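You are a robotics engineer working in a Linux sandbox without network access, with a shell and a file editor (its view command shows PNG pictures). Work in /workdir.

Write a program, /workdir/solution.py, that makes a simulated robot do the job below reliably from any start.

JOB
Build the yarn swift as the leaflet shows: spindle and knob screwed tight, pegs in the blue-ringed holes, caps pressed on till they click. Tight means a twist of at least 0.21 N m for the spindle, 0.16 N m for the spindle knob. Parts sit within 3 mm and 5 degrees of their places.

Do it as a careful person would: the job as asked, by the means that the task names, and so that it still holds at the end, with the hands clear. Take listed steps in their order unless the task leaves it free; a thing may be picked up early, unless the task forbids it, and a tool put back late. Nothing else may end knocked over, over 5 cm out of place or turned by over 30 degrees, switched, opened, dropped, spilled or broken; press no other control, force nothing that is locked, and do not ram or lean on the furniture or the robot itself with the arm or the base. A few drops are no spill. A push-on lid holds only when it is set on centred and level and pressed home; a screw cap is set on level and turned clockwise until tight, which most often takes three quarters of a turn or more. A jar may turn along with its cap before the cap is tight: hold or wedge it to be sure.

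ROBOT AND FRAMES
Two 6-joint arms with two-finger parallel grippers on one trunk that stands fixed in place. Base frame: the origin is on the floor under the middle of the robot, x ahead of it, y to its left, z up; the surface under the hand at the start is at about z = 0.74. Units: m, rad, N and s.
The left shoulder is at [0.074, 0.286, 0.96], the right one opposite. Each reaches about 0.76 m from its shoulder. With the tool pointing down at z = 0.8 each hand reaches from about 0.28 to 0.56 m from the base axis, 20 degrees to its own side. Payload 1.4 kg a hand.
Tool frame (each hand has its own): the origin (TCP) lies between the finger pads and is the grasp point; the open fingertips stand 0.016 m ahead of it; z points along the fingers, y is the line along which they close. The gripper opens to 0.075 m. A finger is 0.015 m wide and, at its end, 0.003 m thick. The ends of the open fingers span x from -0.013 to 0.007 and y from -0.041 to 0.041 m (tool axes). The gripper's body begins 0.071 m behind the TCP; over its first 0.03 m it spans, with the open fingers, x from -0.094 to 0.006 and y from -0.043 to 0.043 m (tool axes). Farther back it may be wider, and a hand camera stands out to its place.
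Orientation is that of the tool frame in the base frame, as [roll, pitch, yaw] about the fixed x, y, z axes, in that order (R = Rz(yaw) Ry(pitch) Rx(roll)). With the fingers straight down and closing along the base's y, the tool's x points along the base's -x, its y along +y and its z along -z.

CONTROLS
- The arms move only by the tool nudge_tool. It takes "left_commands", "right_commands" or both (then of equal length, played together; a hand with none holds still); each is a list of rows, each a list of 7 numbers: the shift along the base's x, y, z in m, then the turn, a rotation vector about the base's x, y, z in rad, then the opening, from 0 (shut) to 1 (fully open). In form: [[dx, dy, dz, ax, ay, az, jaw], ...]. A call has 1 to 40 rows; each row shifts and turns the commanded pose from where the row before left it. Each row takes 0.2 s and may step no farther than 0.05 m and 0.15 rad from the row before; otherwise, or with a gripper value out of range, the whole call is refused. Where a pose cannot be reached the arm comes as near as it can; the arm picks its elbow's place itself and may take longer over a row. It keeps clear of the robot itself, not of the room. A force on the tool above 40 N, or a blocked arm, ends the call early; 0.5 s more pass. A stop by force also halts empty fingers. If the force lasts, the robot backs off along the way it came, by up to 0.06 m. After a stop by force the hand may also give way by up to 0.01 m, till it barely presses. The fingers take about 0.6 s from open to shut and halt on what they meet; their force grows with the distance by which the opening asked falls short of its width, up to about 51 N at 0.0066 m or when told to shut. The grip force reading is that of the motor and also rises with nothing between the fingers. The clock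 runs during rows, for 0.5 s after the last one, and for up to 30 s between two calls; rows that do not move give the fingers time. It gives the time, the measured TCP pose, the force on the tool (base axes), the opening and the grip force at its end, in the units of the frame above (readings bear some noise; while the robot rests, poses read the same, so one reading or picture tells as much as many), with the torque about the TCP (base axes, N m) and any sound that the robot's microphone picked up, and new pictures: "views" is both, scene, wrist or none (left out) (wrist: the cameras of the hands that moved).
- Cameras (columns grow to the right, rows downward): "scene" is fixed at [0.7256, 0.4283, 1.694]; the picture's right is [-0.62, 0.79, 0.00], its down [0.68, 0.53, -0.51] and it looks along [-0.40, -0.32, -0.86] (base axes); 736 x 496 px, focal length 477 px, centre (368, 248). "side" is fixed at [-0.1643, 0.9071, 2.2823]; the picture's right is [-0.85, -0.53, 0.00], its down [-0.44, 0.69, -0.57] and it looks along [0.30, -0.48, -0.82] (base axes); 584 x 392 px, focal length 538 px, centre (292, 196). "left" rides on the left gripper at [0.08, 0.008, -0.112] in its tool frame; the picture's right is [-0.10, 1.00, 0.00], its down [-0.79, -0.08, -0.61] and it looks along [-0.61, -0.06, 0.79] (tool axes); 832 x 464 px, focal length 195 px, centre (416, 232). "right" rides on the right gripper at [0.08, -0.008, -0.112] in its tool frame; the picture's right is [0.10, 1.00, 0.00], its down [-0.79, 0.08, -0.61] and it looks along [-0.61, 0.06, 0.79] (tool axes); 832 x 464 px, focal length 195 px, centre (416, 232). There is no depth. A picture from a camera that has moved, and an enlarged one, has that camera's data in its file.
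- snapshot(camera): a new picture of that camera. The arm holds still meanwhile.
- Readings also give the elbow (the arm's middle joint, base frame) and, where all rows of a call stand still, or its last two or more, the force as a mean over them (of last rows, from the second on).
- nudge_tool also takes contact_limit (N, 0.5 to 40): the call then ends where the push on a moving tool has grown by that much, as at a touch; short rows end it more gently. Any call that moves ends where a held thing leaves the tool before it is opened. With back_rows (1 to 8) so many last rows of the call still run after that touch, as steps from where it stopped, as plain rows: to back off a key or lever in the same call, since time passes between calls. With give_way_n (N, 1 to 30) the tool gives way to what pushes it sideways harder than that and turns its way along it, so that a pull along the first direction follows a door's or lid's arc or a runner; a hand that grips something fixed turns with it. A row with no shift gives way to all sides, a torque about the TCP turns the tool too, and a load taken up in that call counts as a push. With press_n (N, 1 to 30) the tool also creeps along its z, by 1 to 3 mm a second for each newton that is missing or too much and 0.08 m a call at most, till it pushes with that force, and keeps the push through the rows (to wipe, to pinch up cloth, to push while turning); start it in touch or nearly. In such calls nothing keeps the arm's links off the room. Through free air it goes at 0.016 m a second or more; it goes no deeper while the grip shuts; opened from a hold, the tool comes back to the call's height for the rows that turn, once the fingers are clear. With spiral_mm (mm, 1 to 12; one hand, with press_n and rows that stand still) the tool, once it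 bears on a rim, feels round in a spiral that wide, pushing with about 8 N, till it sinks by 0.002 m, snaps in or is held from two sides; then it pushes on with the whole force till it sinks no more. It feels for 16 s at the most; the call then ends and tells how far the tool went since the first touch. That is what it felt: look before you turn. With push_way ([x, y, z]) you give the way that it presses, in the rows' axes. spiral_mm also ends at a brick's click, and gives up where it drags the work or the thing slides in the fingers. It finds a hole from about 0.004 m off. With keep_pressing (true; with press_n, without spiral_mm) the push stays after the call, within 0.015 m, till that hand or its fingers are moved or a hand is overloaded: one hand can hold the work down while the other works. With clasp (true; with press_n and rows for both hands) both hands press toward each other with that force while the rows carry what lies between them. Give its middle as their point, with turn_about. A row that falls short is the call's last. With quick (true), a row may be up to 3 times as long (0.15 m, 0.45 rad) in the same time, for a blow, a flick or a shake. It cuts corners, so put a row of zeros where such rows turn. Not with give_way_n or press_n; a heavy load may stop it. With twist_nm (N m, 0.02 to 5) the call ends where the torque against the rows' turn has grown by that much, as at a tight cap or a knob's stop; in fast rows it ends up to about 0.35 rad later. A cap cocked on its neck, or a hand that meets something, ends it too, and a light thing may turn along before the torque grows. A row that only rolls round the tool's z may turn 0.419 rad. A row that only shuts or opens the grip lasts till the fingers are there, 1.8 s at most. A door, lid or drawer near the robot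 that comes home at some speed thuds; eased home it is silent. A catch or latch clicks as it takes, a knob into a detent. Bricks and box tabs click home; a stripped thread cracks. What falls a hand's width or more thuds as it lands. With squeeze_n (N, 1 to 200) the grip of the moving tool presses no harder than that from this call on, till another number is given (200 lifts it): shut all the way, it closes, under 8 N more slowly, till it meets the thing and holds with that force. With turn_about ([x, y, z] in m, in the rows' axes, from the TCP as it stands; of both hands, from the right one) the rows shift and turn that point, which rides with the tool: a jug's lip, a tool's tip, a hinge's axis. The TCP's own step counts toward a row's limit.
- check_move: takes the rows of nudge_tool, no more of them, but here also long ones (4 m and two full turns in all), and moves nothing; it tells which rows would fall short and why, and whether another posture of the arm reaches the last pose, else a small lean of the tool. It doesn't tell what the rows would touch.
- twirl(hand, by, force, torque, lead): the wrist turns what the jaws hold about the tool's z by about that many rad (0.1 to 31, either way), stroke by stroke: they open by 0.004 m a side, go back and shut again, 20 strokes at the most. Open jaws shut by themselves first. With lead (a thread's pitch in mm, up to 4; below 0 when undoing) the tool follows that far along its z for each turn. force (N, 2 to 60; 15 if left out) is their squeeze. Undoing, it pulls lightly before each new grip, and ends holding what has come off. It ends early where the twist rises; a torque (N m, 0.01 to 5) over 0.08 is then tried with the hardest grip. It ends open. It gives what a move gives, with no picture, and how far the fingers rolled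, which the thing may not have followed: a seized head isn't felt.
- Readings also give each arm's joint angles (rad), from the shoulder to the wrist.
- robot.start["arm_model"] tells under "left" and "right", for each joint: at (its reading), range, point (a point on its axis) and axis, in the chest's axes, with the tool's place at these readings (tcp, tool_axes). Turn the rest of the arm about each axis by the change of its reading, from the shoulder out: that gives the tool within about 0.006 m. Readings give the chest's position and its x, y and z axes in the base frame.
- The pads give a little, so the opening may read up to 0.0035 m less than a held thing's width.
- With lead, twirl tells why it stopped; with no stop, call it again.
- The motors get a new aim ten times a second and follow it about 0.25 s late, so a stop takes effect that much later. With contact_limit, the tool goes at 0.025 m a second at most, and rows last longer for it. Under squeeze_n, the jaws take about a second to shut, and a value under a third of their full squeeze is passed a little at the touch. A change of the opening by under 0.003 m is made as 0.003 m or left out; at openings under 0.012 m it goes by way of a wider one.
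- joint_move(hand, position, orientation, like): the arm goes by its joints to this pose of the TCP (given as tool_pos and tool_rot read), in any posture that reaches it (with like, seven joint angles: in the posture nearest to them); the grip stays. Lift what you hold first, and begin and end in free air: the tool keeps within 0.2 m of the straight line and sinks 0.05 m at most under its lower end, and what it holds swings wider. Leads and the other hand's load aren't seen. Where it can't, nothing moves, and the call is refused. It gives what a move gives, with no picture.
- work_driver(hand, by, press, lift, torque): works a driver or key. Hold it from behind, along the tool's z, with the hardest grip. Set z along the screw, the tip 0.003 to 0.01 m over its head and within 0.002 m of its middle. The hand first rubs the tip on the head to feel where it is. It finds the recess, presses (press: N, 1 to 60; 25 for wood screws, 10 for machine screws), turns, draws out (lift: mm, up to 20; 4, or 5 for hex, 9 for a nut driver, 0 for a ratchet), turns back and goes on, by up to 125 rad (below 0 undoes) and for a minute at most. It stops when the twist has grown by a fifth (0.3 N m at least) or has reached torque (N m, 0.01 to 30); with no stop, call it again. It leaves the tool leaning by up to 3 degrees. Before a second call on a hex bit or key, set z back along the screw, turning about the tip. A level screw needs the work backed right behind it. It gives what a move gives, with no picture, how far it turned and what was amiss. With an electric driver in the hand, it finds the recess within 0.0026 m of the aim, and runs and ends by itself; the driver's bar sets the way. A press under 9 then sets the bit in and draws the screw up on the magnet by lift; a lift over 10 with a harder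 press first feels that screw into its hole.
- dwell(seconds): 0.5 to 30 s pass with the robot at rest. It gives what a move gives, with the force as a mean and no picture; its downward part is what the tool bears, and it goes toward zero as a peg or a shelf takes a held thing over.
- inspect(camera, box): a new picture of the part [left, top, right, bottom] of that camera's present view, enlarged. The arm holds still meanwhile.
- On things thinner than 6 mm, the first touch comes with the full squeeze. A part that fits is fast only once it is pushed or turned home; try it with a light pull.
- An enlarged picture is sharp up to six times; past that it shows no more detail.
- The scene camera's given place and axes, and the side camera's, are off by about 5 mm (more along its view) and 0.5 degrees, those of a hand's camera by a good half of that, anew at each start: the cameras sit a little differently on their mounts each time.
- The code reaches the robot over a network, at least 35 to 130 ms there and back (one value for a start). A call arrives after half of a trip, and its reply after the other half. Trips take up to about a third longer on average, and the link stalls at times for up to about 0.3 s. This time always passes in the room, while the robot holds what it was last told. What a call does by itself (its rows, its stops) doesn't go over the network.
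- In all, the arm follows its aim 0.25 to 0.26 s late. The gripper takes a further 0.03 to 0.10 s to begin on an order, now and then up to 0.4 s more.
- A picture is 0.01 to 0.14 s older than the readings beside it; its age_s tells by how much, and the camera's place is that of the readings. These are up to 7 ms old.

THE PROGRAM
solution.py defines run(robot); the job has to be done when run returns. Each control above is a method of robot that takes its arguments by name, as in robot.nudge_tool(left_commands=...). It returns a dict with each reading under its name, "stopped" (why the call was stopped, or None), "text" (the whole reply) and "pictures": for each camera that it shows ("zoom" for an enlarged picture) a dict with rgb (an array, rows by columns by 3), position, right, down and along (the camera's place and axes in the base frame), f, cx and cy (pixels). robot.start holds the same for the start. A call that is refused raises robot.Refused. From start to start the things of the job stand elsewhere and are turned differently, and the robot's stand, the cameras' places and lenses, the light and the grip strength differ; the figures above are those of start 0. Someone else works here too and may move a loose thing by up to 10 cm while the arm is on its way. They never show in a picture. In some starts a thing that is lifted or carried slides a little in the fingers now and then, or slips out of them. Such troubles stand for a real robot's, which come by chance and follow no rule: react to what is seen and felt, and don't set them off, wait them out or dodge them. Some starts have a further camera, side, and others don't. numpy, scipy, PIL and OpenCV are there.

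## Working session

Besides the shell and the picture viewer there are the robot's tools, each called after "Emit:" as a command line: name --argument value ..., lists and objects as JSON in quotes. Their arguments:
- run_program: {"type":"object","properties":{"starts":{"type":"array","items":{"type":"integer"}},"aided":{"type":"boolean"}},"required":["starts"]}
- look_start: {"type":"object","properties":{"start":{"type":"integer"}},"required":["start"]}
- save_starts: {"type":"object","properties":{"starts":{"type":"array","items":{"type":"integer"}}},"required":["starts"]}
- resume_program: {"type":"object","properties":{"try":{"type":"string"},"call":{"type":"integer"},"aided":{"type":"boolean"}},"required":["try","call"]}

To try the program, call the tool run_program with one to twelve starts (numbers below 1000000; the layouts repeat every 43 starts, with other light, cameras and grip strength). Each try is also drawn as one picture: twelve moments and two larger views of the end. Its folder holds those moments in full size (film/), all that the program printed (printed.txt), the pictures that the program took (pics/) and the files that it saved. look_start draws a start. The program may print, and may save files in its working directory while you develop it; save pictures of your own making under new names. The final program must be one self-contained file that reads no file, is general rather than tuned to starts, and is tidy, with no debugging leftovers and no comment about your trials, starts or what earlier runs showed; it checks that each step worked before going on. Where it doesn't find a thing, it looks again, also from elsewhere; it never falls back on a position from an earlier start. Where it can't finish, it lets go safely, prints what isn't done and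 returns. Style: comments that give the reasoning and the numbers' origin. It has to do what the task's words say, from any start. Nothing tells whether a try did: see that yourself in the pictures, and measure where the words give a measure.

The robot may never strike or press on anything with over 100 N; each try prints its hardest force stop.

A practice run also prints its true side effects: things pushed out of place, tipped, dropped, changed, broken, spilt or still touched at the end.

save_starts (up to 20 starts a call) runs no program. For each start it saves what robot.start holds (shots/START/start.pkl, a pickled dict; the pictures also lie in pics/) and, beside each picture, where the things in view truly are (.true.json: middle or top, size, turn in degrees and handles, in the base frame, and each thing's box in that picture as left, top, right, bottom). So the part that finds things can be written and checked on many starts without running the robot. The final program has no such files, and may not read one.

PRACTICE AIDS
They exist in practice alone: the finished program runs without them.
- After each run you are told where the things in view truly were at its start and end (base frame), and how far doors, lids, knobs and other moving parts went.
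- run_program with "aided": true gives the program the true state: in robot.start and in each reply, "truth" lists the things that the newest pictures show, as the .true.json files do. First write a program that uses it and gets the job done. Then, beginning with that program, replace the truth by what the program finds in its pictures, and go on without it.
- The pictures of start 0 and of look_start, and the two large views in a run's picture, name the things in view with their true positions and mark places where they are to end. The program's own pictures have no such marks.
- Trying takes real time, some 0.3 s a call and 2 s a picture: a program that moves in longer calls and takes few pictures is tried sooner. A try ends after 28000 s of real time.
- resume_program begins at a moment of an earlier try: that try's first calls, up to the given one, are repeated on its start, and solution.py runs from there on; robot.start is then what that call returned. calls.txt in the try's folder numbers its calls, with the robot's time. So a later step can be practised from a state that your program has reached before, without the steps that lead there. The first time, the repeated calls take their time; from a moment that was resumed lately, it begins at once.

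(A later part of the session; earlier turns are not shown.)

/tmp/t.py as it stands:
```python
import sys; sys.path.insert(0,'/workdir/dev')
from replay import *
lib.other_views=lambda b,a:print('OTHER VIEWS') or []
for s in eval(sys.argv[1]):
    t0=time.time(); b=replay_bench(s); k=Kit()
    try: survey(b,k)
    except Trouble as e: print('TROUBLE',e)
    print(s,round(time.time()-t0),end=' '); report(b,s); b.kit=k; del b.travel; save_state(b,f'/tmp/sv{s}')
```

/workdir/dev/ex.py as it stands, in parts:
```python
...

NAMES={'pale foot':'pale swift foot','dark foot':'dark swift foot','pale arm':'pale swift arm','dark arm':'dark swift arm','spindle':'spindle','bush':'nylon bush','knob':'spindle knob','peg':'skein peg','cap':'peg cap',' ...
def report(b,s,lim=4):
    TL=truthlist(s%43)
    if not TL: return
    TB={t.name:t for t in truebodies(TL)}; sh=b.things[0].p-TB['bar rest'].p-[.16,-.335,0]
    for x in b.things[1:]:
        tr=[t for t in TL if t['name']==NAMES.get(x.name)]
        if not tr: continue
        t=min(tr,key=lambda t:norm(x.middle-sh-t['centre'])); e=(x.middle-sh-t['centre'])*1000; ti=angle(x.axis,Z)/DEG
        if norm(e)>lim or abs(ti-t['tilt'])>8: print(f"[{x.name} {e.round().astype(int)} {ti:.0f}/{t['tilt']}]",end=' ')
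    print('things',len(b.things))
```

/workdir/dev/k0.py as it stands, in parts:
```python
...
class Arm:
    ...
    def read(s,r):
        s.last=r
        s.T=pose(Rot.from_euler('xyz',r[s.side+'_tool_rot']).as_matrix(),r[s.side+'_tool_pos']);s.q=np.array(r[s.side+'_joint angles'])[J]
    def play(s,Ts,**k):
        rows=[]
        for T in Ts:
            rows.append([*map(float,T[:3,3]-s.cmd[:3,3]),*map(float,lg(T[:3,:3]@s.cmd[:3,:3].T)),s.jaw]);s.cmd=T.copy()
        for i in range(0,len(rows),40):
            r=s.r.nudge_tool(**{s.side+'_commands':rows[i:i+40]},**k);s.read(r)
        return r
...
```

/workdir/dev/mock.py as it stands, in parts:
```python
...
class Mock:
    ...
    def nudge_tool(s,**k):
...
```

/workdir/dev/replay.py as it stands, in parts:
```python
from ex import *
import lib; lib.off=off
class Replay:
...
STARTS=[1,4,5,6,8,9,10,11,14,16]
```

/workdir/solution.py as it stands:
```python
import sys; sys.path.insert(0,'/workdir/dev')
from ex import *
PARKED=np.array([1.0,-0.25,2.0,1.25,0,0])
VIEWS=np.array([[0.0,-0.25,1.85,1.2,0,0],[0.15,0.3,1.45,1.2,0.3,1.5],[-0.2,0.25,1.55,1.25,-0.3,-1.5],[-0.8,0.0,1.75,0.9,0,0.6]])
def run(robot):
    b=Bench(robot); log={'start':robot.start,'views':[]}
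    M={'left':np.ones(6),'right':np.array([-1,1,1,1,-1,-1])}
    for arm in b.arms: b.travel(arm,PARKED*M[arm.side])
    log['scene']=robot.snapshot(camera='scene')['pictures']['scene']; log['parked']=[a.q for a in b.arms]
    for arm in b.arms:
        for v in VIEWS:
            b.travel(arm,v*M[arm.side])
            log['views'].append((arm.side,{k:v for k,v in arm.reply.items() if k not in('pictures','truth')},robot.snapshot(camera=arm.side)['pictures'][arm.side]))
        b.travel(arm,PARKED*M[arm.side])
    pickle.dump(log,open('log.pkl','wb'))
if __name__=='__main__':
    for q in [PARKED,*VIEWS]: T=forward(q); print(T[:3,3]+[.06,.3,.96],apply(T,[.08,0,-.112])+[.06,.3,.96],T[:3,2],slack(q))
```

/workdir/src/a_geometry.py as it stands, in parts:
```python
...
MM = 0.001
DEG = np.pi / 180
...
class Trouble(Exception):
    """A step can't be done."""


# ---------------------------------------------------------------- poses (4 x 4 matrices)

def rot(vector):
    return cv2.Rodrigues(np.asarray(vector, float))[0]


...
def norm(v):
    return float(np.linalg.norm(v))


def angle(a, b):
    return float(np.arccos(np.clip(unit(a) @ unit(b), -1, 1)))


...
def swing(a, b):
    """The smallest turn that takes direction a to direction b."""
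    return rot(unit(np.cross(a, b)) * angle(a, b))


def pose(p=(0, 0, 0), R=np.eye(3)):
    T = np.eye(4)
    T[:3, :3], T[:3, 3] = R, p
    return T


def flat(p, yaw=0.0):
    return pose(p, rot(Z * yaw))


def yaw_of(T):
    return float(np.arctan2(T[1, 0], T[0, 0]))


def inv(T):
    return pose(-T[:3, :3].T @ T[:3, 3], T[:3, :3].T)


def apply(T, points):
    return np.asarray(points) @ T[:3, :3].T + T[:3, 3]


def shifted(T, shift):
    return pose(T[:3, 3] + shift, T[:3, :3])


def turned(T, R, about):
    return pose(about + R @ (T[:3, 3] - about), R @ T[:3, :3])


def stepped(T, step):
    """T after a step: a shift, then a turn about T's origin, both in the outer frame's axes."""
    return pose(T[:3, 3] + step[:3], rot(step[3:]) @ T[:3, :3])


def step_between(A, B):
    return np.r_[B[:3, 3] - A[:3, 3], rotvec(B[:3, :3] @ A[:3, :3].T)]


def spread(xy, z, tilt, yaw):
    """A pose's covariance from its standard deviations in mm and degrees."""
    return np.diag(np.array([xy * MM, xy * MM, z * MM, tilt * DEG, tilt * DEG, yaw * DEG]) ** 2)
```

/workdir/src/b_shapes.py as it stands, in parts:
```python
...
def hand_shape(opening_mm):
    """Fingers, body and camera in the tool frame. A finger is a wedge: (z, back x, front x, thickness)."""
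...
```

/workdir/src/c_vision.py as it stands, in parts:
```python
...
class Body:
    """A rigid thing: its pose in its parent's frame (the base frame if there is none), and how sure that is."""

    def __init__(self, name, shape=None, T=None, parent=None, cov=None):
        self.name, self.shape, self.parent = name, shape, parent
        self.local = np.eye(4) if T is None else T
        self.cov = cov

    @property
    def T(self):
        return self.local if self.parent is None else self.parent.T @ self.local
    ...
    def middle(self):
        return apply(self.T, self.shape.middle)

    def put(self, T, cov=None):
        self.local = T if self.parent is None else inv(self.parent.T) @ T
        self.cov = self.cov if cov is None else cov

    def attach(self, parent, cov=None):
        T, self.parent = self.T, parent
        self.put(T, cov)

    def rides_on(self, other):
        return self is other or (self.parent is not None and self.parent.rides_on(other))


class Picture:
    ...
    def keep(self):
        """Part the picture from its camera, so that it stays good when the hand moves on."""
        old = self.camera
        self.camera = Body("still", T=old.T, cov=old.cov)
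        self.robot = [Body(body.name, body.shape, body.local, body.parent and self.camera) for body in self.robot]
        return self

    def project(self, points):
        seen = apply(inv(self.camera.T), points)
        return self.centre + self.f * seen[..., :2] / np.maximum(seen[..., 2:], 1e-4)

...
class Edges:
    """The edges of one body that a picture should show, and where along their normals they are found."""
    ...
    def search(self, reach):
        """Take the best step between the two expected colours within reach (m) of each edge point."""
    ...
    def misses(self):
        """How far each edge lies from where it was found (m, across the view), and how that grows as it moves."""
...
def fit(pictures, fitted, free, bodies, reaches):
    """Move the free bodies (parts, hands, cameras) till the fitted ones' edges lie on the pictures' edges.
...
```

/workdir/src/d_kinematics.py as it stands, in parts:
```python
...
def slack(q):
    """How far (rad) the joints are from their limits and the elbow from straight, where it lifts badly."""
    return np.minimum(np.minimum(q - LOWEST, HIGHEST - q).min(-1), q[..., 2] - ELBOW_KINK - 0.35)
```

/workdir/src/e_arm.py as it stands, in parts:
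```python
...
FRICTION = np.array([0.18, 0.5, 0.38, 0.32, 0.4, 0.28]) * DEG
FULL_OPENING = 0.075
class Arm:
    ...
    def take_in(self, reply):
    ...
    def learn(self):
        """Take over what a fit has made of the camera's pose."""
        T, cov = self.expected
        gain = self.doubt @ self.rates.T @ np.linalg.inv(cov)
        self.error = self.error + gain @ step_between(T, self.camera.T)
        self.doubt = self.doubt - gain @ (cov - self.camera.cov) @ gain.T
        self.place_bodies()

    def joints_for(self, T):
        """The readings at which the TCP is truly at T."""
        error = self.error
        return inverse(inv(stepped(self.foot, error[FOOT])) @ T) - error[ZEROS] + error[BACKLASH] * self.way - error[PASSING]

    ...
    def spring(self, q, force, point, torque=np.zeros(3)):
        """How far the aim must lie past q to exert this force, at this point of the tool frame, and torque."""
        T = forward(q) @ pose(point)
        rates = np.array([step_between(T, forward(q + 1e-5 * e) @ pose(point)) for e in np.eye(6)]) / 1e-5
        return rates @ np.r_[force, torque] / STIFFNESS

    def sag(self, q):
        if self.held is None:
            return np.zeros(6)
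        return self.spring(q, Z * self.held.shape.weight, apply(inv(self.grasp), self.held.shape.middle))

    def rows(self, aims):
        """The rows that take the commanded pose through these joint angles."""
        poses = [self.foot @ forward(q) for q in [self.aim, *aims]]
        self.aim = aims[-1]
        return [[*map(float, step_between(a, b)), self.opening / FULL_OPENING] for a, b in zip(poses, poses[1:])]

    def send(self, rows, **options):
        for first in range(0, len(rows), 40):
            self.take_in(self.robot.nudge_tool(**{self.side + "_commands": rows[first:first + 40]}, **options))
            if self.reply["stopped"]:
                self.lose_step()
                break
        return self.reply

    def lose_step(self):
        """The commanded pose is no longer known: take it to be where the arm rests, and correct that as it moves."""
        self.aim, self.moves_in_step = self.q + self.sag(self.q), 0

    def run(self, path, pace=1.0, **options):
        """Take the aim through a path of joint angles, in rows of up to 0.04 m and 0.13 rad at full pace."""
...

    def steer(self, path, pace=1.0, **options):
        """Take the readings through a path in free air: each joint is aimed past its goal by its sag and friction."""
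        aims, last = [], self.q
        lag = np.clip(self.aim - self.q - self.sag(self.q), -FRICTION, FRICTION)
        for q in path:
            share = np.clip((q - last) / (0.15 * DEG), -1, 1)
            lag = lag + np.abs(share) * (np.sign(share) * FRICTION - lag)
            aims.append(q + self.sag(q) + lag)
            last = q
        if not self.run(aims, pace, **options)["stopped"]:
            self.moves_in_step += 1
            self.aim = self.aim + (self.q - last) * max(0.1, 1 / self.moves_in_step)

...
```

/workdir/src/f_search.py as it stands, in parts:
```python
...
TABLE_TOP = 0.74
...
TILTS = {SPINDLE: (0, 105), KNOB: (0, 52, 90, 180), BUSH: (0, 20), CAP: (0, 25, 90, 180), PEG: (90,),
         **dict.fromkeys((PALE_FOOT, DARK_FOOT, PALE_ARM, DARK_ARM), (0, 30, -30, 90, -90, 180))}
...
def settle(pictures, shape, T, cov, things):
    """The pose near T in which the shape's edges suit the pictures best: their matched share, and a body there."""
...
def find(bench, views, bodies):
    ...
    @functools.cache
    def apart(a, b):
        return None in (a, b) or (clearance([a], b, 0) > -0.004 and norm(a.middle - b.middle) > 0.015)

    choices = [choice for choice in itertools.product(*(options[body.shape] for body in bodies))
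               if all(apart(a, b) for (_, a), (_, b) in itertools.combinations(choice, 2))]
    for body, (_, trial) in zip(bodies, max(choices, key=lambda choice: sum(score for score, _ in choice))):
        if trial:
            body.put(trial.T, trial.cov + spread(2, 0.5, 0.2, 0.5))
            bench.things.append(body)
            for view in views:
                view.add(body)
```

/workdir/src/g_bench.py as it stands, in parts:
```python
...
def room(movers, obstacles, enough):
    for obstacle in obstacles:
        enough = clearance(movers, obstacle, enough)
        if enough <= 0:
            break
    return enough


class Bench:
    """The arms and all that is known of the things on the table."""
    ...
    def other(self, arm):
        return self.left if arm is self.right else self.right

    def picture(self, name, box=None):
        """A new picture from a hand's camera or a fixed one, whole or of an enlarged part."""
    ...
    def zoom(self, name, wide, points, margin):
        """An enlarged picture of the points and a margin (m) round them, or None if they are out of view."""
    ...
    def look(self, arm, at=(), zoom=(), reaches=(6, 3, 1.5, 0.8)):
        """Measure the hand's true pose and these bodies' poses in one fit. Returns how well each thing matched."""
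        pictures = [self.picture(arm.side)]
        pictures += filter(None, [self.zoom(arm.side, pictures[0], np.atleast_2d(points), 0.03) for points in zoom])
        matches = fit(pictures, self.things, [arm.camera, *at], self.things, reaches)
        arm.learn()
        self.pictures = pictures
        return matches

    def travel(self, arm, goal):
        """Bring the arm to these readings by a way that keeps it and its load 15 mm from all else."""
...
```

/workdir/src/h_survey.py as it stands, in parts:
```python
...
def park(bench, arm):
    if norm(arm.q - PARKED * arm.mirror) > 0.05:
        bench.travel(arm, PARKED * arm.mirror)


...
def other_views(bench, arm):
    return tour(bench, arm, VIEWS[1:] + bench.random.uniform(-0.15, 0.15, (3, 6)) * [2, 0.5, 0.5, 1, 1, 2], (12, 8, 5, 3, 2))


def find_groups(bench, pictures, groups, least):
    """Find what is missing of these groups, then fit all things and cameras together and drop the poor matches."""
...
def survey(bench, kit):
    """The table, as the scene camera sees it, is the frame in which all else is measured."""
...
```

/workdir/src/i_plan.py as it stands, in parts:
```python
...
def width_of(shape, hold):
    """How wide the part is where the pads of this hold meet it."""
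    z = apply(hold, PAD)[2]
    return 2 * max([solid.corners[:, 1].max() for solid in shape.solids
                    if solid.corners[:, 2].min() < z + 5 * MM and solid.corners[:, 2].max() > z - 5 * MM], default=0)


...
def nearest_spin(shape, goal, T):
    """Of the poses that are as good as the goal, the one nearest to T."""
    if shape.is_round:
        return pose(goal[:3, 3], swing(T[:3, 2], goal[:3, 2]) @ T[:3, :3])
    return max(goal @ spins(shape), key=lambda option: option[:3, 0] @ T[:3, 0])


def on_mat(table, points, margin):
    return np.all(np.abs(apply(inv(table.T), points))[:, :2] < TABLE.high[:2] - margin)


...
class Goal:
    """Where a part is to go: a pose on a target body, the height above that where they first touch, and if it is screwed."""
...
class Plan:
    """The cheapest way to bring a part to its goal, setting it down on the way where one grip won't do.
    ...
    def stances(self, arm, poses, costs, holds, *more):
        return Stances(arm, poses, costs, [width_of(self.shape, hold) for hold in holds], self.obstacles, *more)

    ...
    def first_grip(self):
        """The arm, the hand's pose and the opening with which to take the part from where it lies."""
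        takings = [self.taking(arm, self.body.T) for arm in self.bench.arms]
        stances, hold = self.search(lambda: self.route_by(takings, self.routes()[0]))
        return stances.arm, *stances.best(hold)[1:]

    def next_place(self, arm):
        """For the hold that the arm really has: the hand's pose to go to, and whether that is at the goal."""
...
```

```bash
cd /workdir; python - <<'E'
s=open('src/a_geometry.py').read()
s=s.replace('''    """A step can't be done."""
''','''    """A step can't be done."""


class Slipped(Exception):
    """What a hand held has left its fingers."""
''')
open('src/a_geometry.py','w').write(s)

s=open('src/c_vision.py').read()
s=s.replace('''    """A rigid thing: its pose in its parent's frame (the base frame if there is none), and how sure that is."""
''','''    """A rigid thing and its pose in its parent's frame (the base frame if there is none).

    cov tells how sure that pose is, and play how far it may have changed by the next look.
    """
''').replace("        self.cov = cov\n\n    @property\n    def T","        self.cov = self.play = cov\n\n    @property\n    def T")
s=s.replace('''    def attach(self, parent, cov=None):
        T, self.parent = self.T, parent
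        self.put(T, cov)
''','''    def attach(self, parent):
        T, self.parent = self.T, parent
        self.put(T)
''')
open('src/c_vision.py','w').write(s)

s=open('src/f_search.py').read()
s=s.replace('''            body.put(trial.T, trial.cov + spread(2, 0.5, 0.2, 0.5))
''','''            body.put(trial.T, trial.cov + spread(2, 0.5, 0.2, 0.5))
            body.play = trial.play
''')
open('src/f_search.py','w').write(s)

s=open('src/e_arm.py').read()
a=s.index('    def send(');b=s.index('    def lose_step')
s=s[:a]+'''    def send(self, rows, **options):
        for first in range(0, len(rows), 40):
            self.take_in(self.robot.nudge_tool(**{self.side + "_commands": rows[first:first + 40]}, **options))
            if self.reply["stopped"]:
                self.lose_step()
            if self.held and self.opening == 0 and self.width < 0.005:
                raise Slipped
            if self.reply["stopped"]:
                break
        return self.reply

'''+s[b:]
a=s.index('    def steer(')
s=s[:a]+'''    def steer(self, path, pace=1.0, press=None, **options):
        """Take the readings through a path: each joint is aimed past its goal by its sag and friction.

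        With press, it is aimed farther still, so that the held part bears down with so many newtons.
        """
        aims, last = [], self.q
        lag = np.clip(self.aim - self.q - self.sag(self.q), -FRICTION, FRICTION)
        for q in path:
            share = np.clip((q - last) / (0.15 * DEG), -1, 1)
            lag = lag + np.abs(share) * (np.sign(share) * FRICTION - lag)
            aims.append(q + self.sag(q) + lag + (self.spring(q, -Z * press, self.working_point) if press else 0))
            last = q
        if not self.run(aims, pace, **options)["stopped"] and press is None:
            # What is still amiss after a move in free air shows where the command really stands.
            self.moves_in_step += 1
            self.aim = self.aim + (self.q - last) * max(0.1, 1 / self.moves_in_step)

    @property
    def working_point(self):
        return inv(self.grasp)[:3, 3] if self.held else np.zeros(3)

    def line(self, T, pace=0.5, press=None, **options):
        """Move the TCP straight to its true pose T."""
        step = step_between(self.hand.T, T)
        count = int(max(norm(step[:3]) / 0.02, norm(step[3:]) / 0.1)) + 1
        path = [self.joints_for(stepped(self.hand.T, step * (i + 1) / count)) for i in range(count)]
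        self.steer(path, pace, press, **options)

    def rise(self, height):
        """Go straight up, as far toward this height as the arm reaches."""
        for share in (1, 0.7, 0.4):
            T = shifted(self.hand.T, Z * height * share)
            if slack(self.joints_for(T)) > -0.1:
                break
        self.line(T)

    def jaws(self, opening, **options):
        self.opening = float(np.clip(opening, 0, FULL_OPENING))
        self.send(self.rows([self.aim] * 2), **options)
'''
open('src/e_arm.py','w').write(s)

s=open('src/g_bench.py').read()
s=s.replace('''        matches = fit(pictures, self.things, [arm.camera, *at], self.things, reaches)
''','''        for body in at:
            body.cov = body.play
        matches = fit(pictures, self.things, [arm.camera, *at], self.things, reaches)
''')
open('src/g_bench.py','w').write(s)
E
cat > src/j_hands.py <<'E'


# ---------------------------------------------------------------- taking, carrying and setting down

def examine(bench, arm, body):
    """Measure a loose part from close by. False if it isn't about where it was thought to be."""
    others = [thing for thing in bench.things if not thing.rides_on(body)]
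    pictures = [bench.picture(arm.side)]
    fit(pictures, others, [arm.camera], bench.things, (10, 5, 2.5, 1.2))
    arm.learn()
    near = apply(body.T, body.shape.corners) if body.shape.is_round else body.middle[None]
    pictures += filter(None, [bench.zoom(arm.side, pictures[0], near, 0.02 if body.shape.is_round else 0.06)])
    share, trial = settle(pictures, body.shape, body.T, spread(8, 5, 10, 5), others)
    print(f"examine {body.name} {share:.2f} {off(trial.T, body.T)} tilt {angle(trial.axis, Z) / DEG:.0f}")  #dbg
    shot(pictures, [trial], others + [trial], "ex")  #dbg
    if share > 0.5:
        body.put(trial.T)
        body.play = trial.play
    return share > 0.5


def seek(bench, body):
    """Find a part that has moved: in what the cameras see now, then in ever more views of the table."""
    print("seek", body.name)  #dbg
    for arm in bench.arms:
        arm.rise(0.06)
    bench.things.remove(body)
    pictures = [bench.picture(arm.side).keep() for arm in bench.arms] + [bench.picture("scene")]
    for least in (0.6, 0.55, 0.45, 0.35):
        if not find_groups(bench, pictures, [[body]], least):
            return
        for arm in sorted(bench.arms, key=lambda arm: norm(arm.foot[:3, 3] - body.p)):
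            park(bench, bench.other(arm))
            pictures += other_views(bench, arm)
    raise Trouble(f"the {body.name} wasn't found")


def square_up(arm):
    """The pads centre and square what they hold: it can only slide between them and turn about their line."""
    body, hand = arm.held, arm.hand.T
    across, pad = hand[:3, 1], apply(hand, PAD)
    if body.shape.is_round:
        turn = swing(body.axis, body.axis - across * (across @ body.axis))
    else:
        turn = swing(body.T[:3, 1], across * np.sign(across @ body.T[:3, 1]))
    T = turned(body.T, turn, pad)
    body.put(shifted(T, across * (across @ (pad - T[:3, 3]))))
    axes, lever = arm.hand.local[:3, :3], body.local[:3, 3] - apply(arm.hand.local, PAD)
    carry = np.block([[axes, np.cross(axes.T, lever).T], [np.zeros((3, 3)), axes]])
    body.play = carry @ np.diag([3 * MM, 1 * MM, 3 * MM, 0.6 * DEG, 5 * DEG, 0.6 * DEG]) ** 2 @ carry.T


def look_in_hand(bench, arm, also=(), zoom=()):
    """Measure how the held part lies in the fingers, and where these other bodies are."""
    body = arm.held
    for reaches in ((6, 3, 1.5, 0.8), (20, 12, 6, 3, 1.5, 0.8)):
        square_up(arm)
        before = body.local
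        matches = bench.look(arm, [body, *also], zoom or [body.middle], reaches)
        print(f"in hand {off(body.local, before)}", " ".join(f"{b.name} {matches[b][0]:.2f}/{matches[b][1]}" for b in [body, *also]))  #dbg
        shot(bench.pictures, bench.things, bench.things, "ih")  #dbg
        if all(matches[thing][0] > 0.55 for thing in (body, *also) if matches[thing][1] > 10):
            break
    return matches


def take(bench, plan):
    """Pick the part up. Returns the arm that holds it, or None if it lay otherwise than was thought."""
    body = plan.body
    arm, hand, arm_opening = plan.first_grip()
    hold = inv(body.T) @ hand
    park(bench, bench.other(arm))
    arm.opening = arm_opening
    bench.travel(arm, arm.joints_for(shifted(hand, Z * 0.05)))
    for height in (0.022, 0):
        before = body.T
        if not examine(bench, arm, body):
            seek(bench, body)
            return None
        body.put(nearest_spin(body.shape, body.T, before))
        hand = body.T @ hold
        stance = plan.stances(arm, hand[None, None], 0, [hold], height + 0.02, ((arm_opening - width_of(body.shape, hold)) / 2,))
        if norm(body.middle - apply(before, body.shape.middle)) > 0.015 or stance.best()[0] == np.inf:
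            return None
        arm.line(shifted(hand, Z * height))
    if norm(arm.hand.p - hand[:3, 3]) > 1 * MM:
        arm.line(hand)
    print(f"at grip {off(arm.hand.T, hand)}", end=" ")  #dbg
    arm.jaws(0)
    print(f"width {arm.width / MM:.1f}")  #dbg
    if abs(arm.width - width_of(body.shape, hold)) > 0.005:
        arm.jaws(arm_opening)
        arm.rise(0.05)
        return None
    body.attach(arm.camera)
    arm.held = body
    square_up(arm)
    arm.rise(0.05)
    look_in_hand(bench, arm)
    return arm


def let_go(arm, target=None):
    """Open the jaws and rise clear. The part now lies loose, or rides on the target."""
    body, side = arm.held, arm.width
    body.attach(target)
    arm.held = None
    arm.jaws(side + 0.01)
    top = apply(body.T, body.shape.corners)[:, 2].max()
    arm.rise(np.clip(top - arm.hand.p[2] + 0.03, 0.04, 0.07))


def set_down(bench, arm, hand):
    """Stand the held part on the table, with the hand at this pose."""
    body = arm.held
    bench.travel(arm, arm.joints_for(shifted(hand, Z * 0.03)))
    look_in_hand(bench, arm)
    T = hand @ inv(arm.grasp)
    if not body.shape.is_round:
        hand = turned(hand, swing(T[:3, 2], Z), T[:3, 3])
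    hand = shifted(hand, Z * (TABLE_TOP - apply(hand @ inv(arm.grasp), body.shape.corners)[:, 2].min()))
    arm.line(shifted(hand, Z * 0.006))
    arm.line(hand, 0.15, press=0.7)
    print(f"set down {off(arm.hand.T, hand)}")  #dbg
    let_go(arm)
    tilt = min((0, 90, 180) if body.shape is not SPINDLE else TILTS[SPINDLE], key=lambda tilt: abs(tilt * DEG - angle(body.axis, Z)))
    if tilt == 0:
        body.put(pose([*body.p[:2], TABLE_TOP], swing(body.axis, Z) @ body.T[:3, :3]))


def fetch(bench, body, goal):
    """Bring the part to just above its goal, from wherever it is. Returns the arm that holds it."""
    plan = Plan(bench, body, goal)
    for _ in range(12):
        arm = take(bench, plan)
        if arm:
            hand, at_goal = plan.next_place(arm)
            if at_goal:
                bench.travel(arm, arm.joints_for(shifted(hand, Z * (goal.entry + 0.015))))
                return arm
            set_down(bench, arm, hand)
    raise Trouble(f"the {body.name} couldn't be brought to its place")


# ---------------------------------------------------------------- fitting parts together

def carriers(body):
    """The body and those that bear it, as far as they have play."""
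    return [] if body is None else [body] * (body.play is not None) + carriers(body.parent)


def line_up(bench, arm, goal, height, aside):
    """Bring the held part to this height over its goal, by looking and correcting."""
    body = arm.held
    for _ in range(5):
        look_in_hand(bench, arm, carriers(goal.target), [np.array([goal.T[:3, 3], body.p])])
        wanted = shifted(nearest_spin(body.shape, goal.T, body.T), Z * height + aside)
        miss = step_between(body.T, wanted)
        print(f"   miss {off(body.T, wanted)}")  #dbg
        if norm(miss[:2]) < 0.7 * MM and abs(miss[2]) < 2 * MM and norm(miss[3:]) < 0.8 * DEG:
            break
        arm.line(wanted @ arm.grasp, 0.3)
        if norm(miss[:2]) < 2 * MM and abs(miss[2]) < 3 * MM and norm(miss[3:]) < 2 * DEG:
            if norm((body.p - wanted[:3, 3])[:2]) > 0.7 * MM:
                arm.line(wanted @ arm.grasp, 0.3)
            break


def lower(arm, goal, aside, press):
    """Let the held part down in steps, so that it bears with 5 N at most where it catches. Returns the height left."""
    body = arm.held
    seat = shifted(nearest_spin(body.shape, goal.T, body.T), aside)
    while True:
        height = max(0, body.p[2] - seat[2, 3] - 0.008)
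        arm.line(shifted(seat, Z * height) @ arm.grasp, 0.15, press=press if height == 0 else 0.5)
        print(f"   lower to {height / MM:.0f}: {off(body.T, seat)} F {np.round(arm.reply[arm.side + '_force'])}")  #dbg
        if height == 0 or body.p[2] - seat[2, 3] > height + 0.004:
            return body.p[2] - seat[2, 3]
E
cat > src/k_job.py <<'E'


# ---------------------------------------------------------------- the job

ARM_TURN = 45 * DEG
BLUE_HOLE = 0.15


def choose_site(bench, kit):
    """Where to build: clear of all else, and within reach for the bars, the screws and all four pegs."""
    table = bench.things[0]
    obstacles = [thing for thing in bench.things[1:] if thing is not kit.pale_foot] + [bench.stand]
    layers = [(PALE_FOOT, 0, 0), (DARK_FOOT, 0, 90 * DEG), (PALE_ARM, 0.054, ARM_TURN), (DARK_ARM, 0.054, ARM_TURN + 90 * DEG)]
    holes = np.array([rot(Z * (ARM_TURN + i * 90 * DEG)) @ X * BLUE_HOLE for i in range(4)])

    def strain(T):
        def beyond(arm, points, easy):
            return (max(0, np.linalg.norm((np.atleast_2d(points) - arm.foot[:3, 3])[:, :2], axis=1).max() - easy) / 0.02) ** 2

        # Upright, a hand reaches 0.46 m from its arm's foot, and 0.42 m all the way round; leaning, 0.56 m.
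        return (min(beyond(bench.left, T[:3, 3], 0.46), 4) + min(beyond(bench.right, apply(T, holes), 0.56), 6)
                + min(beyond(bench.right, T[:3, 3], 0.43), 2 + beyond(bench.left, T[:3, 3], 0.42)))

    def crowding(T):
        ghosts = [Body("ghost", shape, T @ flat(Z * z, yaw)) for shape, z, yaw in layers]
        ghosts += [Body("ghost", PEG, T @ pose(hole + Z * 0.06)) for hole in holes]
        gap = room(ghosts, obstacles, 0.06)
        return 0.05 / gap if gap > 0.008 and all(on_mat(table, apply(foot.T, foot.shape.corners), 0.01) for foot in ghosts[:2]) else np.inf

    here = kit.pale_foot.T
    sites = [flat([*bench.random.uniform([0.3, -0.15], [0.5, 0.2]), TABLE_TOP], bench.random.uniform(0, np.pi)) for _ in range(3000)]
    # Leaving the foot where it lies saves a move, which is worth some strain.
    least, best = strain(here) + crowding(here) - 1.5, None
    for T in sorted(sites, key=strain):
        if strain(T) + 0.8 > least:
            break
        least, best = min((least, best), (strain(T) + crowding(T), T), key=lambda site: site[0])
    print(f"site {least:.1f}", None if best is None else (best[:2, 3].round(3), round(yaw_of(best) / DEG)), "from", here[:2, 3].round(3))  #dbg
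    return best
E
cat > dev/build.sh <<'E'
#!/bin/sh
# dev/build.sh [final]: concatenates src into solution.py; the development build keeps the #dbg lines and ends with dev/main.py
cd /workdir
if [ "$1" = final ]; then cat src/[a-z]_*.py | grep -v '#dbg$' > solution.py
else (cat src/[a-y]_*.py; cat dev/dbg.py; cat dev/main.py) > solution.py; fi
E
chmod +x dev/build.sh
cat > dev/dbg.py <<'E'

# ---- development helpers
import os,pickle,time,glob,json
from PIL import Image
np.set_printoptions(precision=2,suppress=True,linewidth=170)
def off(A,B):
    d=step_between(B,A); return '('+' '.join(f'{v:.1f}' for v in d[:3]/MM)+' | '+' '.join(f'{v:.1f}' for v in d[3:]/DEG)+')'
def draw(picture,fitted,bodies,reach=1.5):
    im=picture.rgb.clip(0,255).astype(np.uint8)
    for b in fitted:
        e=Edges(picture,b,bodies)
        if not len(e.local): continue
        e.search(reach*MM); _,miss,_=e.misses()
        ok=(np.abs(miss)<0.5*MM+0.8/e.scale)&(e.weight>0.1)
        for p,o,c in zip(picture.project(apply(b.T,e.local)),ok,e.crease):
            cv2.circle(im,tuple(np.round((p-0.5)*16).astype(int)),18,((0,0,255) if c else (255,0,255)) if o else (255,0,0),-1,cv2.LINE_AA,4)
    return im
SHOTS=[0]
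def shot(pictures,fitted,bodies,tag):
    SHOTS[0]+=1; ims=[draw(p,fitted,bodies) for p in pictures]; H=max(i.shape[0] for i in ims)
    Image.fromarray(np.hstack([np.pad(i,((0,H-i.shape[0]),(0,0),(0,0))) for i in ims])).save(f's{SHOTS[0]:03d}_{tag}.jpg',quality=90)
    print(f'[{SHOTS[0]}]',end=' ')
_SHAPES={k:v for k,v in list(globals().items()) if isinstance(v,Shape)}
_CLASSES={k:v for k,v in list(globals().items()) if isinstance(v,type) and k in('Body','Arm','Bench','Kit','Goal','Solid','Shape')}
def save_state(b,name):
    class P(pickle.Pickler):
        def persistent_id(s,o):
            if isinstance(o,Shape):
                for k,v in _SHAPES.items():
                    if v is o: return k
                return 'none'
            if isinstance(o,type) and o.__name__ in _CLASSES: return o.__name__
            if o is b.robot and o is not None: return 'robot'
            if isinstance(o,Picture) or (isinstance(o,dict) and 'rgb' in o): return 'none'
    with open(name+'.pkl','wb') as f: P(f).dump(b)
def load_state(robot,path):
    class U(pickle.Unpickler):
        def persistent_load(s,k): return robot if k=='robot' else None if k=='none' else {**_SHAPES,**_CLASSES}[k]
    b=U(open(path,'rb')).load()
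    for a in b.arms: a.hand.shape=hand_shape(round(a.width/MM))
    return b
class Counted:
    def __init__(s,r): s.r=r; s.n=0; s.start=r.start; s.Refused=r.Refused
    def __getattr__(s,k):
        f=getattr(s.r,k)
        def g(**kw):
            s.n+=1; r=f(**kw)
            extra=[l for l in r['text'].split('\n')[1:] if not l.startswith(('left_','right_','chest ','clock')) and 'joints allow' not in l and l.strip()] if k not in('snapshot','inspect') else []
            if r.get('stopped') or extra: print('   !',k,s.n,r.get('stopped'),'|'.join(extra)[:400])
            return r
        return g
def mark(b,name):
    save_state(b,name); print(f'== {name} call {b.robot.n} t {max(a.reply["clock"] for a in b.arms):.0f} cpu {time.process_time():.0f}')
E
cat > dev/lib.py <<'E'
import glob,sys,os,json,pickle,time
sys.path.insert(0,'/workdir/dev')
from util import montage,loadpic,planeview
for _f in sorted(glob.glob('/workdir/src/[a-y]_*.py'))+['/workdir/dev/dbg.py']: exec(compile(open(_f).read(),_f,'exec'))
SH={'pale swift foot':PALE_FOOT,'dark swift foot':DARK_FOOT,'pale swift arm':PALE_ARM,'dark swift arm':DARK_ARM,'spindle':SPINDLE,'nylon bush':BUSH,'spindle knob':KNOB,'skein peg':PEG,'peg cap':CAP,'peg rack':RACK,'bar rest':REST}
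def truthlist(s):
    out={}
    for f in glob.glob(f'/workdir/shots/{s}/pics/*.true.json'):
        for t in json.load(open(f))['things']: out[t['name'],tuple(t['centre'])]=t
    return list(out.values())
def truebodies(things,flatonly=True):
    B=[]
    for t in things:
        if t['name'] not in SH or (t['tilt']>1 and flatonly): continue
        yaw=(t['yaw']+(90 if t['name'] in('peg rack','bar rest') else 0))*DEG
        B.append(Body(t['name'],SH[t['name']],flat([*t['centre'][:2],t['foot_top_z'][0]],yaw)))
    have={b.name:b for b in B}
    if 'peg rack' in have and 'bar rest' not in have: B.append(Body('bar rest',REST,shifted(have['peg rack'].T,[.04,.67,0])))
    if 'bar rest' in have and 'peg rack' not in have: B.append(Body('peg rack',RACK,shifted(have['bar rest'].T,[-.04,-.67,0])))
    return B
def wire(picture,bodies,k=1,col=(255,0,0),im=None):
    if im is None: im=cv2.resize(picture.rgb.clip(0,255).astype(np.uint8),None,fx=k,fy=k,interpolation=cv2.INTER_CUBIC)
    for b in bodies:
        eye=apply(inv(b.T),picture.camera.p)
        for so in b.shape.solids:
            f=so.height(eye)>0;a_,b_=f[so.face_a],f[so.face_b]
            for i in np.flatnonzero((a_!=b_)|(a_&so.sharp)):
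                P=apply(b.T,[so.starts[i],so.ends[i]])
                if ((P-picture.camera.p)@picture.camera.axis).min()<0.01:continue
                u=np.round((picture.project(P)*k-0.5)*16).clip(-1e6,1e6).astype(int)
                cv2.line(im,tuple(u[0]),tuple(u[1]),col,1,cv2.LINE_AA,4)
    return im
NAMES={'pale foot':'pale swift foot','dark foot':'dark swift foot','pale arm':'pale swift arm','dark arm':'dark swift arm','spindle':'spindle','bush':'nylon bush','knob':'spindle knob','peg':'skein peg','cap':'peg cap','rack':'peg rack','rest':'bar rest'}
def report(b,s,lim=4):
    TL=truthlist(s%43)
    if not TL: return
    TB={t.name:t for t in truebodies(TL)}; sh=b.things[0].p-TB['bar rest'].p-[.16,-.335,0]
    for x in b.things[1:]:
        tr=[t for t in TL if t['name']==NAMES.get(x.name)]
        if not tr: continue
        t=min(tr,key=lambda t:norm(x.middle-sh-t['centre'])); e=(x.middle-sh-t['centre'])*1000; ti=angle(x.axis,Z)/DEG
        if norm(e)>lim or abs(ti-t['tilt'])>8: print(f"[{x.name} {e.round().astype(int)} {ti:.0f}/{t['tilt']}]",end=' ')
    print('things',len(b.things))
E
rm dev/ex.py dev/k0.py; sed -i 's/from ex import \*/from lib import */; s/; lib.off=off//' dev/replay.py
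export OMP_NUM_THREADS=1 OPENBLAS_NUM_THREADS=1; (python /tmp/t.py "[1,4,5,6,8]" > /tmp/o1 2>&1 & python /tmp/t.py "[9,10,11,14,16]" > /tmp/o2 2>&1; wait); grep -h things /tmp/o1 /tmp/o2
cat > /tmp/t4.py <<'E'
import sys; sys.path.insert(0,'/workdir/dev')
from replay import *
np.set_printoptions(precision=3)
for s in STARTS:
    b=load_state(None,f'/tmp/sv{s}.pkl'); t0=time.time(); choose_site(b,b.kit); print(s,round(time.time()-t0,1))
E
python /tmp/t4.py
```

```text
1 37 [cap [-1 -1 -1] 31/21] things 19
4 33 [bush [ 0 -1  1] 11/19] things 19
5 33 things 19
6 44 [cap [ 0 -1 -3] 17/0] [cap [ 3 -1 -2] 47/0] things 19
8 47 [cap [-1  1 -1] 22/0] things 19
9 38 [cap [2 0 0] 24/0] things 19
10 38 [dark foot [-4  0  3] 7/0] things 19
11 37 things 19
14 36 things 19
16 33 [cap [-1  0  0] 10/0] things 19
site 3.0 (array([ 0.403, -0.039]), 134) from [0.503 0.036]
1 1.9
site 1.9 (array([ 0.378, -0.039]), 171) from [ 0.427 -0.016]
4 1.9
site 4.1 (array([0.382, 0.001]), 35) from [0.47  0.093]
5 1.1
site 2.1 (array([ 0.362, -0.011]), 2) from [0.424 0.041]
6 1.5
site 9.0 (array([0.403, 0.123]), 179) from [0.347 0.14 ]
8 4.8
site 2.0 (array([ 0.359, -0.016]), 180) from [0.418 0.039]
9 1.5
site 2.1 (array([ 0.354, -0.021]), 3) from [0.331 0.042]
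10 1.7
site 3.6 (array([0.384, 0.   ]), 47) from [0.468 0.083]
11 1.3
site 1.4 (array([ 0.371, -0.03 ]), 89) from [ 0.413 -0.055]
14 1.7
site 2.2 (array([ 0.401, -0.028]), 133) from [0.476 0.04 ]
16 1.3
```

```bash
cd /workdir; cat > dev/main.py <<'E'
def insert0(bench,arm,goal,press=4):
    for attempt in range(5):
        line_up(bench,arm,goal,goal.entry+0.005,np.zeros(3))
        left=lower(arm,goal,np.zeros(3),press)
        look_in_hand(bench,arm,carriers(goal.target),[goal.T[:3,3]])
        print('left',round(left/MM,1),'seen',off(arm.held.T,nearest_spin(arm.held.shape,goal.T,arm.held.T)))
        if left<0.003 or goal.screwed: return
        arm.rise(goal.entry+0.005-left)
def run(robot):
    b=Bench(Counted(robot)); k=b.kit=Kit()
    survey(b,k); mark(b,'survey')
    site=choose_site(b,k)
    if site is not None:
        goal=Goal(Body('site',T=site),np.eye(4))
        arm=fetch(b,k.pale_foot,goal); set_down(b,arm,nearest_spin(PALE_FOOT,site,k.pale_foot.T)@arm.grasp)
        examine(b,arm,k.pale_foot)
    k.pale_foot.play=spread(2,.4,.15,1.5)
    mark(b,'base')
    goal=Goal(k.pale_foot,flat([0,0,0],np.pi/2),.026)
    arm=fetch(b,k.dark_foot,goal); mark(b,'dfhover'); insert0(b,arm,goal); let_go(arm,k.pale_foot)
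    k.dark_foot.play=spread(2,3,2,2); m=b.look(arm,[k.pale_foot,k.dark_foot],[goal.T[:3,3]]); shot(b.pictures,b.things,b.things,'done')
    print('dark foot',off(k.dark_foot.T,nearest_spin(DARK_FOOT,goal.T,k.dark_foot.T)),m[k.dark_foot]); k.dark_foot.put(nearest_spin(DARK_FOOT,goal.T,k.dark_foot.T)); k.dark_foot.play=None
    mark(b,'df')
    goal=Goal(k.pale_foot,pose([0,0,.024]),.014,True)
    arm=fetch(b,k.spindle,goal); mark(b,'sphover'); insert0(b,arm,goal,2); mark(b,'spon')
E
dev/build.sh; python -c "import ast;ast.parse(open('solution.py').read())"
```

```text
(no output)
```

Emit:
run_program --starts '[6,14]'

```text
start 6: the program crashed; ended at 177 s after 91 calls; force stops 0; side effects: none; picture: runs/013_start6/film.png
truly, at the start (base frame, m): pale swift foot middle [0.415, 0.04, 0.759], turned -90.0 degrees; dark swift foot middle [0.42, 0.375, 0.768], turned 0.0 degrees; nylon bush middle [0.246, -0.267, 0.754], turned -72.0 degrees; pale swift arm middle [0.452, 0.504, 0.757], turned 4.0 degrees; dark swift arm middle [0.42, 0.303, 0.766], turned 0.0 degrees; skein peg middle [0.49, -0.22, 0.808], turned -90.0 degrees; skein peg middle [0.49, -0.27, 0.808], turned -90.0 degrees; skein peg middle [0.49, -0.32, 0.808], turned -90.0 degrees; skein peg middle [0.49, -0.37, 0.808], turned -90.0 degrees; spindle middle [0.295, -0.386, 0.76], turned 19.0 degrees; spindle knob middle [0.373, -0.426, 0.751], turned 64.0 degrees; peg cap middle [0.42, -0.225, 0.758], turned -90.0 degrees; peg cap middle [0.42, -0.29, 0.758], turned -90.0 degrees; peg cap middle [0.521, -0.419, 0.75], turned -116.0 degrees; peg cap middle [0.342, -0.288, 0.758], turned -88.0 degrees; bar rest middle [0.42, 0.375, 0.748], turned -90.0 degrees
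truly, at the end (base frame, m): pale swift foot middle [0.353, -0.016, 0.759], turned 0.0 degrees; dark swift foot middle [0.352, -0.015, 0.752], turned -90.0 degrees; nylon bush middle [0.246, -0.267, 0.754], turned -72.0 degrees; pale swift arm middle [0.452, 0.504, 0.757], turned 4.0 degrees; dark swift arm middle [0.42, 0.303, 0.766], turned 0.0 degrees; skein peg middle [0.49, -0.22, 0.808], turned -90.0 degrees; skein peg middle [0.49, -0.27, 0.808], turned -90.0 degrees; skein peg middle [0.49, -0.32, 0.808], turned -90.0 degrees; skein peg middle [0.49, -0.37, 0.808], turned -90.0 degrees; spindle middle [0.295, -0.386, 0.76], turned 19.0 degrees; spindle knob middle [0.373, -0.426, 0.751], turned 64.0 degrees; peg cap middle [0.42, -0.225, 0.758], turned -90.0 degrees; peg cap middle [0.42, -0.29, 0.758], turned -90.0 degrees; peg cap middle [0.521, -0.419, 0.75], turned -116.0 degrees; peg cap middle [0.342, -0.288, 0.758], turned -88.0 degrees; peg rack middle [0.38, -0.295, 0.752], turned -90.0 degrees
0.0) tilt 0
[6] examine dark foot 0.97 (-0.1 0.2 0.0 | 0.0 -0.1 0.0) tilt 0
[7] at grip (0.2 0.5 0.0 | -0.1 -0.0 -0.0) width 39.6
in hand (-0.2 1.3 1.3 | -0.0 0.3 0.2) dark foot 1.00/197
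[8] plan dark foot 0.8 stops 0 [('l', 33, 15, -45, 0.8)]
== dfhover call 56 t 112 cpu 46
in hand (-0.4 0.2 -0.1 | -0.4 0.2 0.2) dark foot 0.99/190 pale foot 1.00/162
[9]    miss (-0.8 1.1 13.1 | -0.8 -0.0 0.1)
in hand (-0.6 0.0 0.0 | 0.0 0.2 0.2) dark foot 0.97/195 pale foot 1.00/154
[10]    miss (0.3 1.2 1.3 | -0.1 0.0 0.1)
   lower to 23: (0.7 0.9 24.3 | -0.2 -0.0 0.1) F [-0. -0. -0.]
   lower to 16: (0.6 1.1 14.8 | 0.1 0.1 0.1) F [ 2. -2. -1.]
   lower to 7: (-0.4 1.0 6.2 | 0.2 0.2 0.0) F [-0. -0. -0.]
   lower to 0: (-1.4 1.4 -1.4 | 0.2 0.2 -0.0) F [1. 0. 4.]
in hand (-0.2 1.5 -1.5 | -1.0 0.2 -0.2) dark foot 0.94/178 pale foot 0.99/164
[11] left -1.4 seen (-0.2 0.7 2.1 | -0.8 0.4 0.3)
[12] dark foot (-0.4 0.9 -0.1 | 0.3 0.1 -0.1) (np.float64(0.9451476793248945), 237)
== df call 73 t 123 cpu 48
plan spindle 21.9 stops 100 [('r', 0, 10, -120, 1.6), ('r', 0, 10, -120, 0.5), ('r', 0, 36, -75, 5.0), ('r', 0, 36, -75, 2.9), ('l', 0, 10, 0, 1.7), ('l', 0, 10, 0, 1.1)]
examine spindle 0.27 (-3.3 -1.8 -3.4 | -12.5 -11.1 30.4) tilt 110
[13] seek spindle
spindle 0.70
plan spindle 24.4 stops 100 [('r', 0, 10, -105, 4.8), ('r', 0, 10, -105, 2.7), ('r', 0, 12, 60, 1.3), ('r', 0, 12, 60, 3.8), ('r', 0, 10, 0, 1.7), ('r', 0, 10, 0, 1.1)]
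examine spindle 0.45 (19.5 6.8 -3.4 | -14.8 2.3 124.7) tilt 114
[14] seek spindle
spindle 0.73
Traceback (most recent call last):
  File "solution.py", line 1654, in run
    arm=fetch(b,k.spindle,goal); mark(b,'sphover'); insert0(b,arm,goal,2); mark(b,'spon')
  File "solution.py", line 1494, in fetch
    arm = take(bench, plan)
  File "solution.py", line 1429, in take
    arm, hand, arm_opening = plan.first_grip()
                             ~~~~~~~~~~~~~~~^^
  File "solution.py", line 1344, in first_grip
    stances, hold = self.search(lambda: self.route_by(takings, self.routes()[0]))
                    ~~~~~~~~~~~^^^^^^^^^^^^^^^^^^^^^^^^^^^^^^^^^^^^^^^^^^^^^^^^^^
  File "solution.py", line 1339, in search
    raise Trouble(f"no grip brings the {self.body.name} to its place")
<run_path>.Trouble: no grip brings the spindle to its place

start 14: the program crashed; ended at 209 s after 136 calls; force stops 0; side effects: none; picture: runs/013_start14/film.png
truly, at the start (base frame, m): pale swift foot middle [0.415, -0.06, 0.759], turned -90.0 degrees; dark swift foot middle [0.42, 0.275, 0.768], turned 0.0 degrees; nylon bush middle [0.266, -0.376, 0.754], turned -106.0 degrees; pale swift arm middle [0.445, 0.368, 0.766], turned -178.0 degrees; dark swift arm middle [0.42, 0.203, 0.766], turned 0.0 degrees; skein peg middle [0.49, -0.32, 0.808], turned -90.0 degrees; skein peg middle [0.49, -0.37, 0.808], turned -90.0 degrees; skein peg middle [0.49, -0.42, 0.808], turned -90.0 degrees; skein peg middle [0.49, -0.47, 0.808], turned -90.0 degrees; spindle middle [0.341, -0.555, 0.752], turned -124.0 degrees; spindle knob middle [0.246, -0.457, 0.759], turned -159.0 degrees; peg cap middle [0.42, -0.325, 0.758], turned -90.0 degrees; peg cap middle [0.42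, -0.39, 0.758], turned -90.0 degrees; peg cap middle [0.48, -0.542, 0.75], turned -78.0 degrees; peg cap middle [0.366, -0.392, 0.758], turned -43.0 degrees; peg rack middle [0.38, -0.395, 0.752], turned -90.0 degrees
truly, at the end (base frame, m): pale swift foot middle [0.374, -0.034, 0.759], turned -91.0 degrees; dark swift foot middle [0.373, -0.034, 0.752], turned -1.0 degrees; nylon bush middle [0.266, -0.376, 0.754], turned -106.0 degrees; pale swift arm middle [0.445, 0.368, 0.766], turned -178.0 degrees; dark swift arm middle [0.42, 0.203, 0.766], turned 0.0 degrees; skein peg middle [0.49, -0.32, 0.808], turned -90.0 degrees; skein peg middle [0.49, -0.37, 0.808], turned -90.0 degrees; skein peg middle [0.49, -0.42, 0.808], turned -90.0 degrees; skein peg middle [0.49, -0.47, 0.808], turned -90.0 degrees; spindle middle [0.265, -0.632, 0.771], turned -137.0 degrees; spindle knob middle [0.246, -0.457, 0.759], turned -159.0 degrees; peg cap middle [0.42, -0.325, 0.758], turned -90.0 degrees; peg cap middle [0.42, -0.39, 0.758], turned -90.0 degrees; peg cap middle [0.48, -0.542, 0.75], turned -78.0 degrees; peg cap middle [0.366, -0.392, 0.758], turned -43.0 degrees; peg rack middle [0.38, -0.395, 0.752], turned -90.0 degrees
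0.1 -0.1) F [ 1. -1.  4.]
in hand (0.1 0.3 -0.3 | -0.2 -0.0 -0.0) dark foot 0.96/278 pale foot 0.97/274
[17] left -0.1 seen (-0.4 0.1 0.7 | -0.3 -0.3 -0.0)
[18] dark foot (-0.4 0.3 -0.6 | -0.2 0.4 -0.2) (np.float64(0.9833887043189369), 301)
== df call 93 t 138 cpu 53
plan spindle 15.5 stops 20 [('r', 0, 12, -60, 3.8), ('r', 0, 12, -60, 2.9), ('r', 0, 10, 0, 1.8), ('r', 0, 10, 0, 1.1)]
examine spindle 0.86 (0.0 1.0 -6.1 | -0.0 -0.5 1.6) tilt 105
[19] plan spindle 19.7 stops 50 [('r', 0, 10, 105, 2.0), ('r', 0, 10, 105, 0.5), ('r', 0, 12, 60, 1.1), ('r', 0, 12, 60, 4.3), ('r', 0, 10, 0, 1.8), ('r', 0, 10, 0, 1.1)]
examine spindle 0.78 (0.7 2.6 2.6 | 4.8 -1.5 -0.6) tilt 110
[20] examine spindle 0.70 (0.0 -1.0 1.4 | -1.7 1.4 -1.7) tilt 108
[21] at grip (-1.0 0.7 -0.6 | 0.0 0.1 0.1) width 31.1
in hand (-0.3 -0.7 0.3 | 1.8 0.2 0.1) spindle 0.64/193
[22] plan spindle 14.9 stops 50 [('r', 0, 10, -165, 0.6), ('r', 0, 12, 60, 1.1), ('r', 0, 12, 60, 4.3), ('r', 0, 10, 0, 1.8), ('r', 0, 10, 0, 1.1)]
in hand (-0.1 -0.1 -0.9 | 0.4 0.1 -0.2) spindle 0.71/201
[23] set down (1.4 1.3 -1.3 | 0.1 -0.4 0.1)
plan spindle 14.5 stops 50 [('r', 0, 12, 60, 1.3), ('r', 0, 12, 60, 4.3), ('r', 0, 10, 0, 1.8), ('r', 0, 10, 0, 1.1)]
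examine spindle 0.68 (-4.3 2.1 0.5 | -1.3 -0.9 4.6) tilt 104
[24] examine spindle 0.92 (-0.7 0.4 0.5 | -0.4 0.2 0.3) tilt 104
[25] at grip (1.1 -0.1 1.0 | 0.1 -0.3 -0.0) width 30.4
in hand (0.1 0.8 0.9 | -0.4 -0.0 -0.0) spindle 0.79/220
[26] plan spindle 9.5 stops 50 [('r', 0, 10, -165, 3.6), ('r', 0, 10, 0, 1.8), ('r', 0, 10, 0, 1.1)]
in hand (0.1 0.0 1.2 | -4.5 -0.2 -0.4) spindle 0.85/231
[27] set down (0.6 -0.6 5.0 | -0.1 0.1 0.3)
plan spindle 5.9 stops 50 [('r', 0, 10, 0, 1.8), ('r', 0, 10, 0, 1.1)]
Traceback (most recent call last):
  File "solution.py", line 1654, in run
    arm=fetch(b,k.spindle,goal); mark(b,'sphover'); insert0(b,arm,goal,2); mark(b,'spon')
  File "solution.py", line 1494, in fetch
    arm = take(bench, plan)
  File "solution.py", line 1433, in take
    bench.travel(arm, arm.joints_for(shifted(hand, Z * 0.05)))
    ~~~~~~~~~~~~^^^^^^^^^^^^^^^^^^^^^^^^^^^^^^^^^^^^^^^^^^^^^^
  File "solution.py", line 1030, in travel
    raise Trouble(f"no free way for the {arm.side} arm")
<run_path>.Trouble: no free way for the right arm
```

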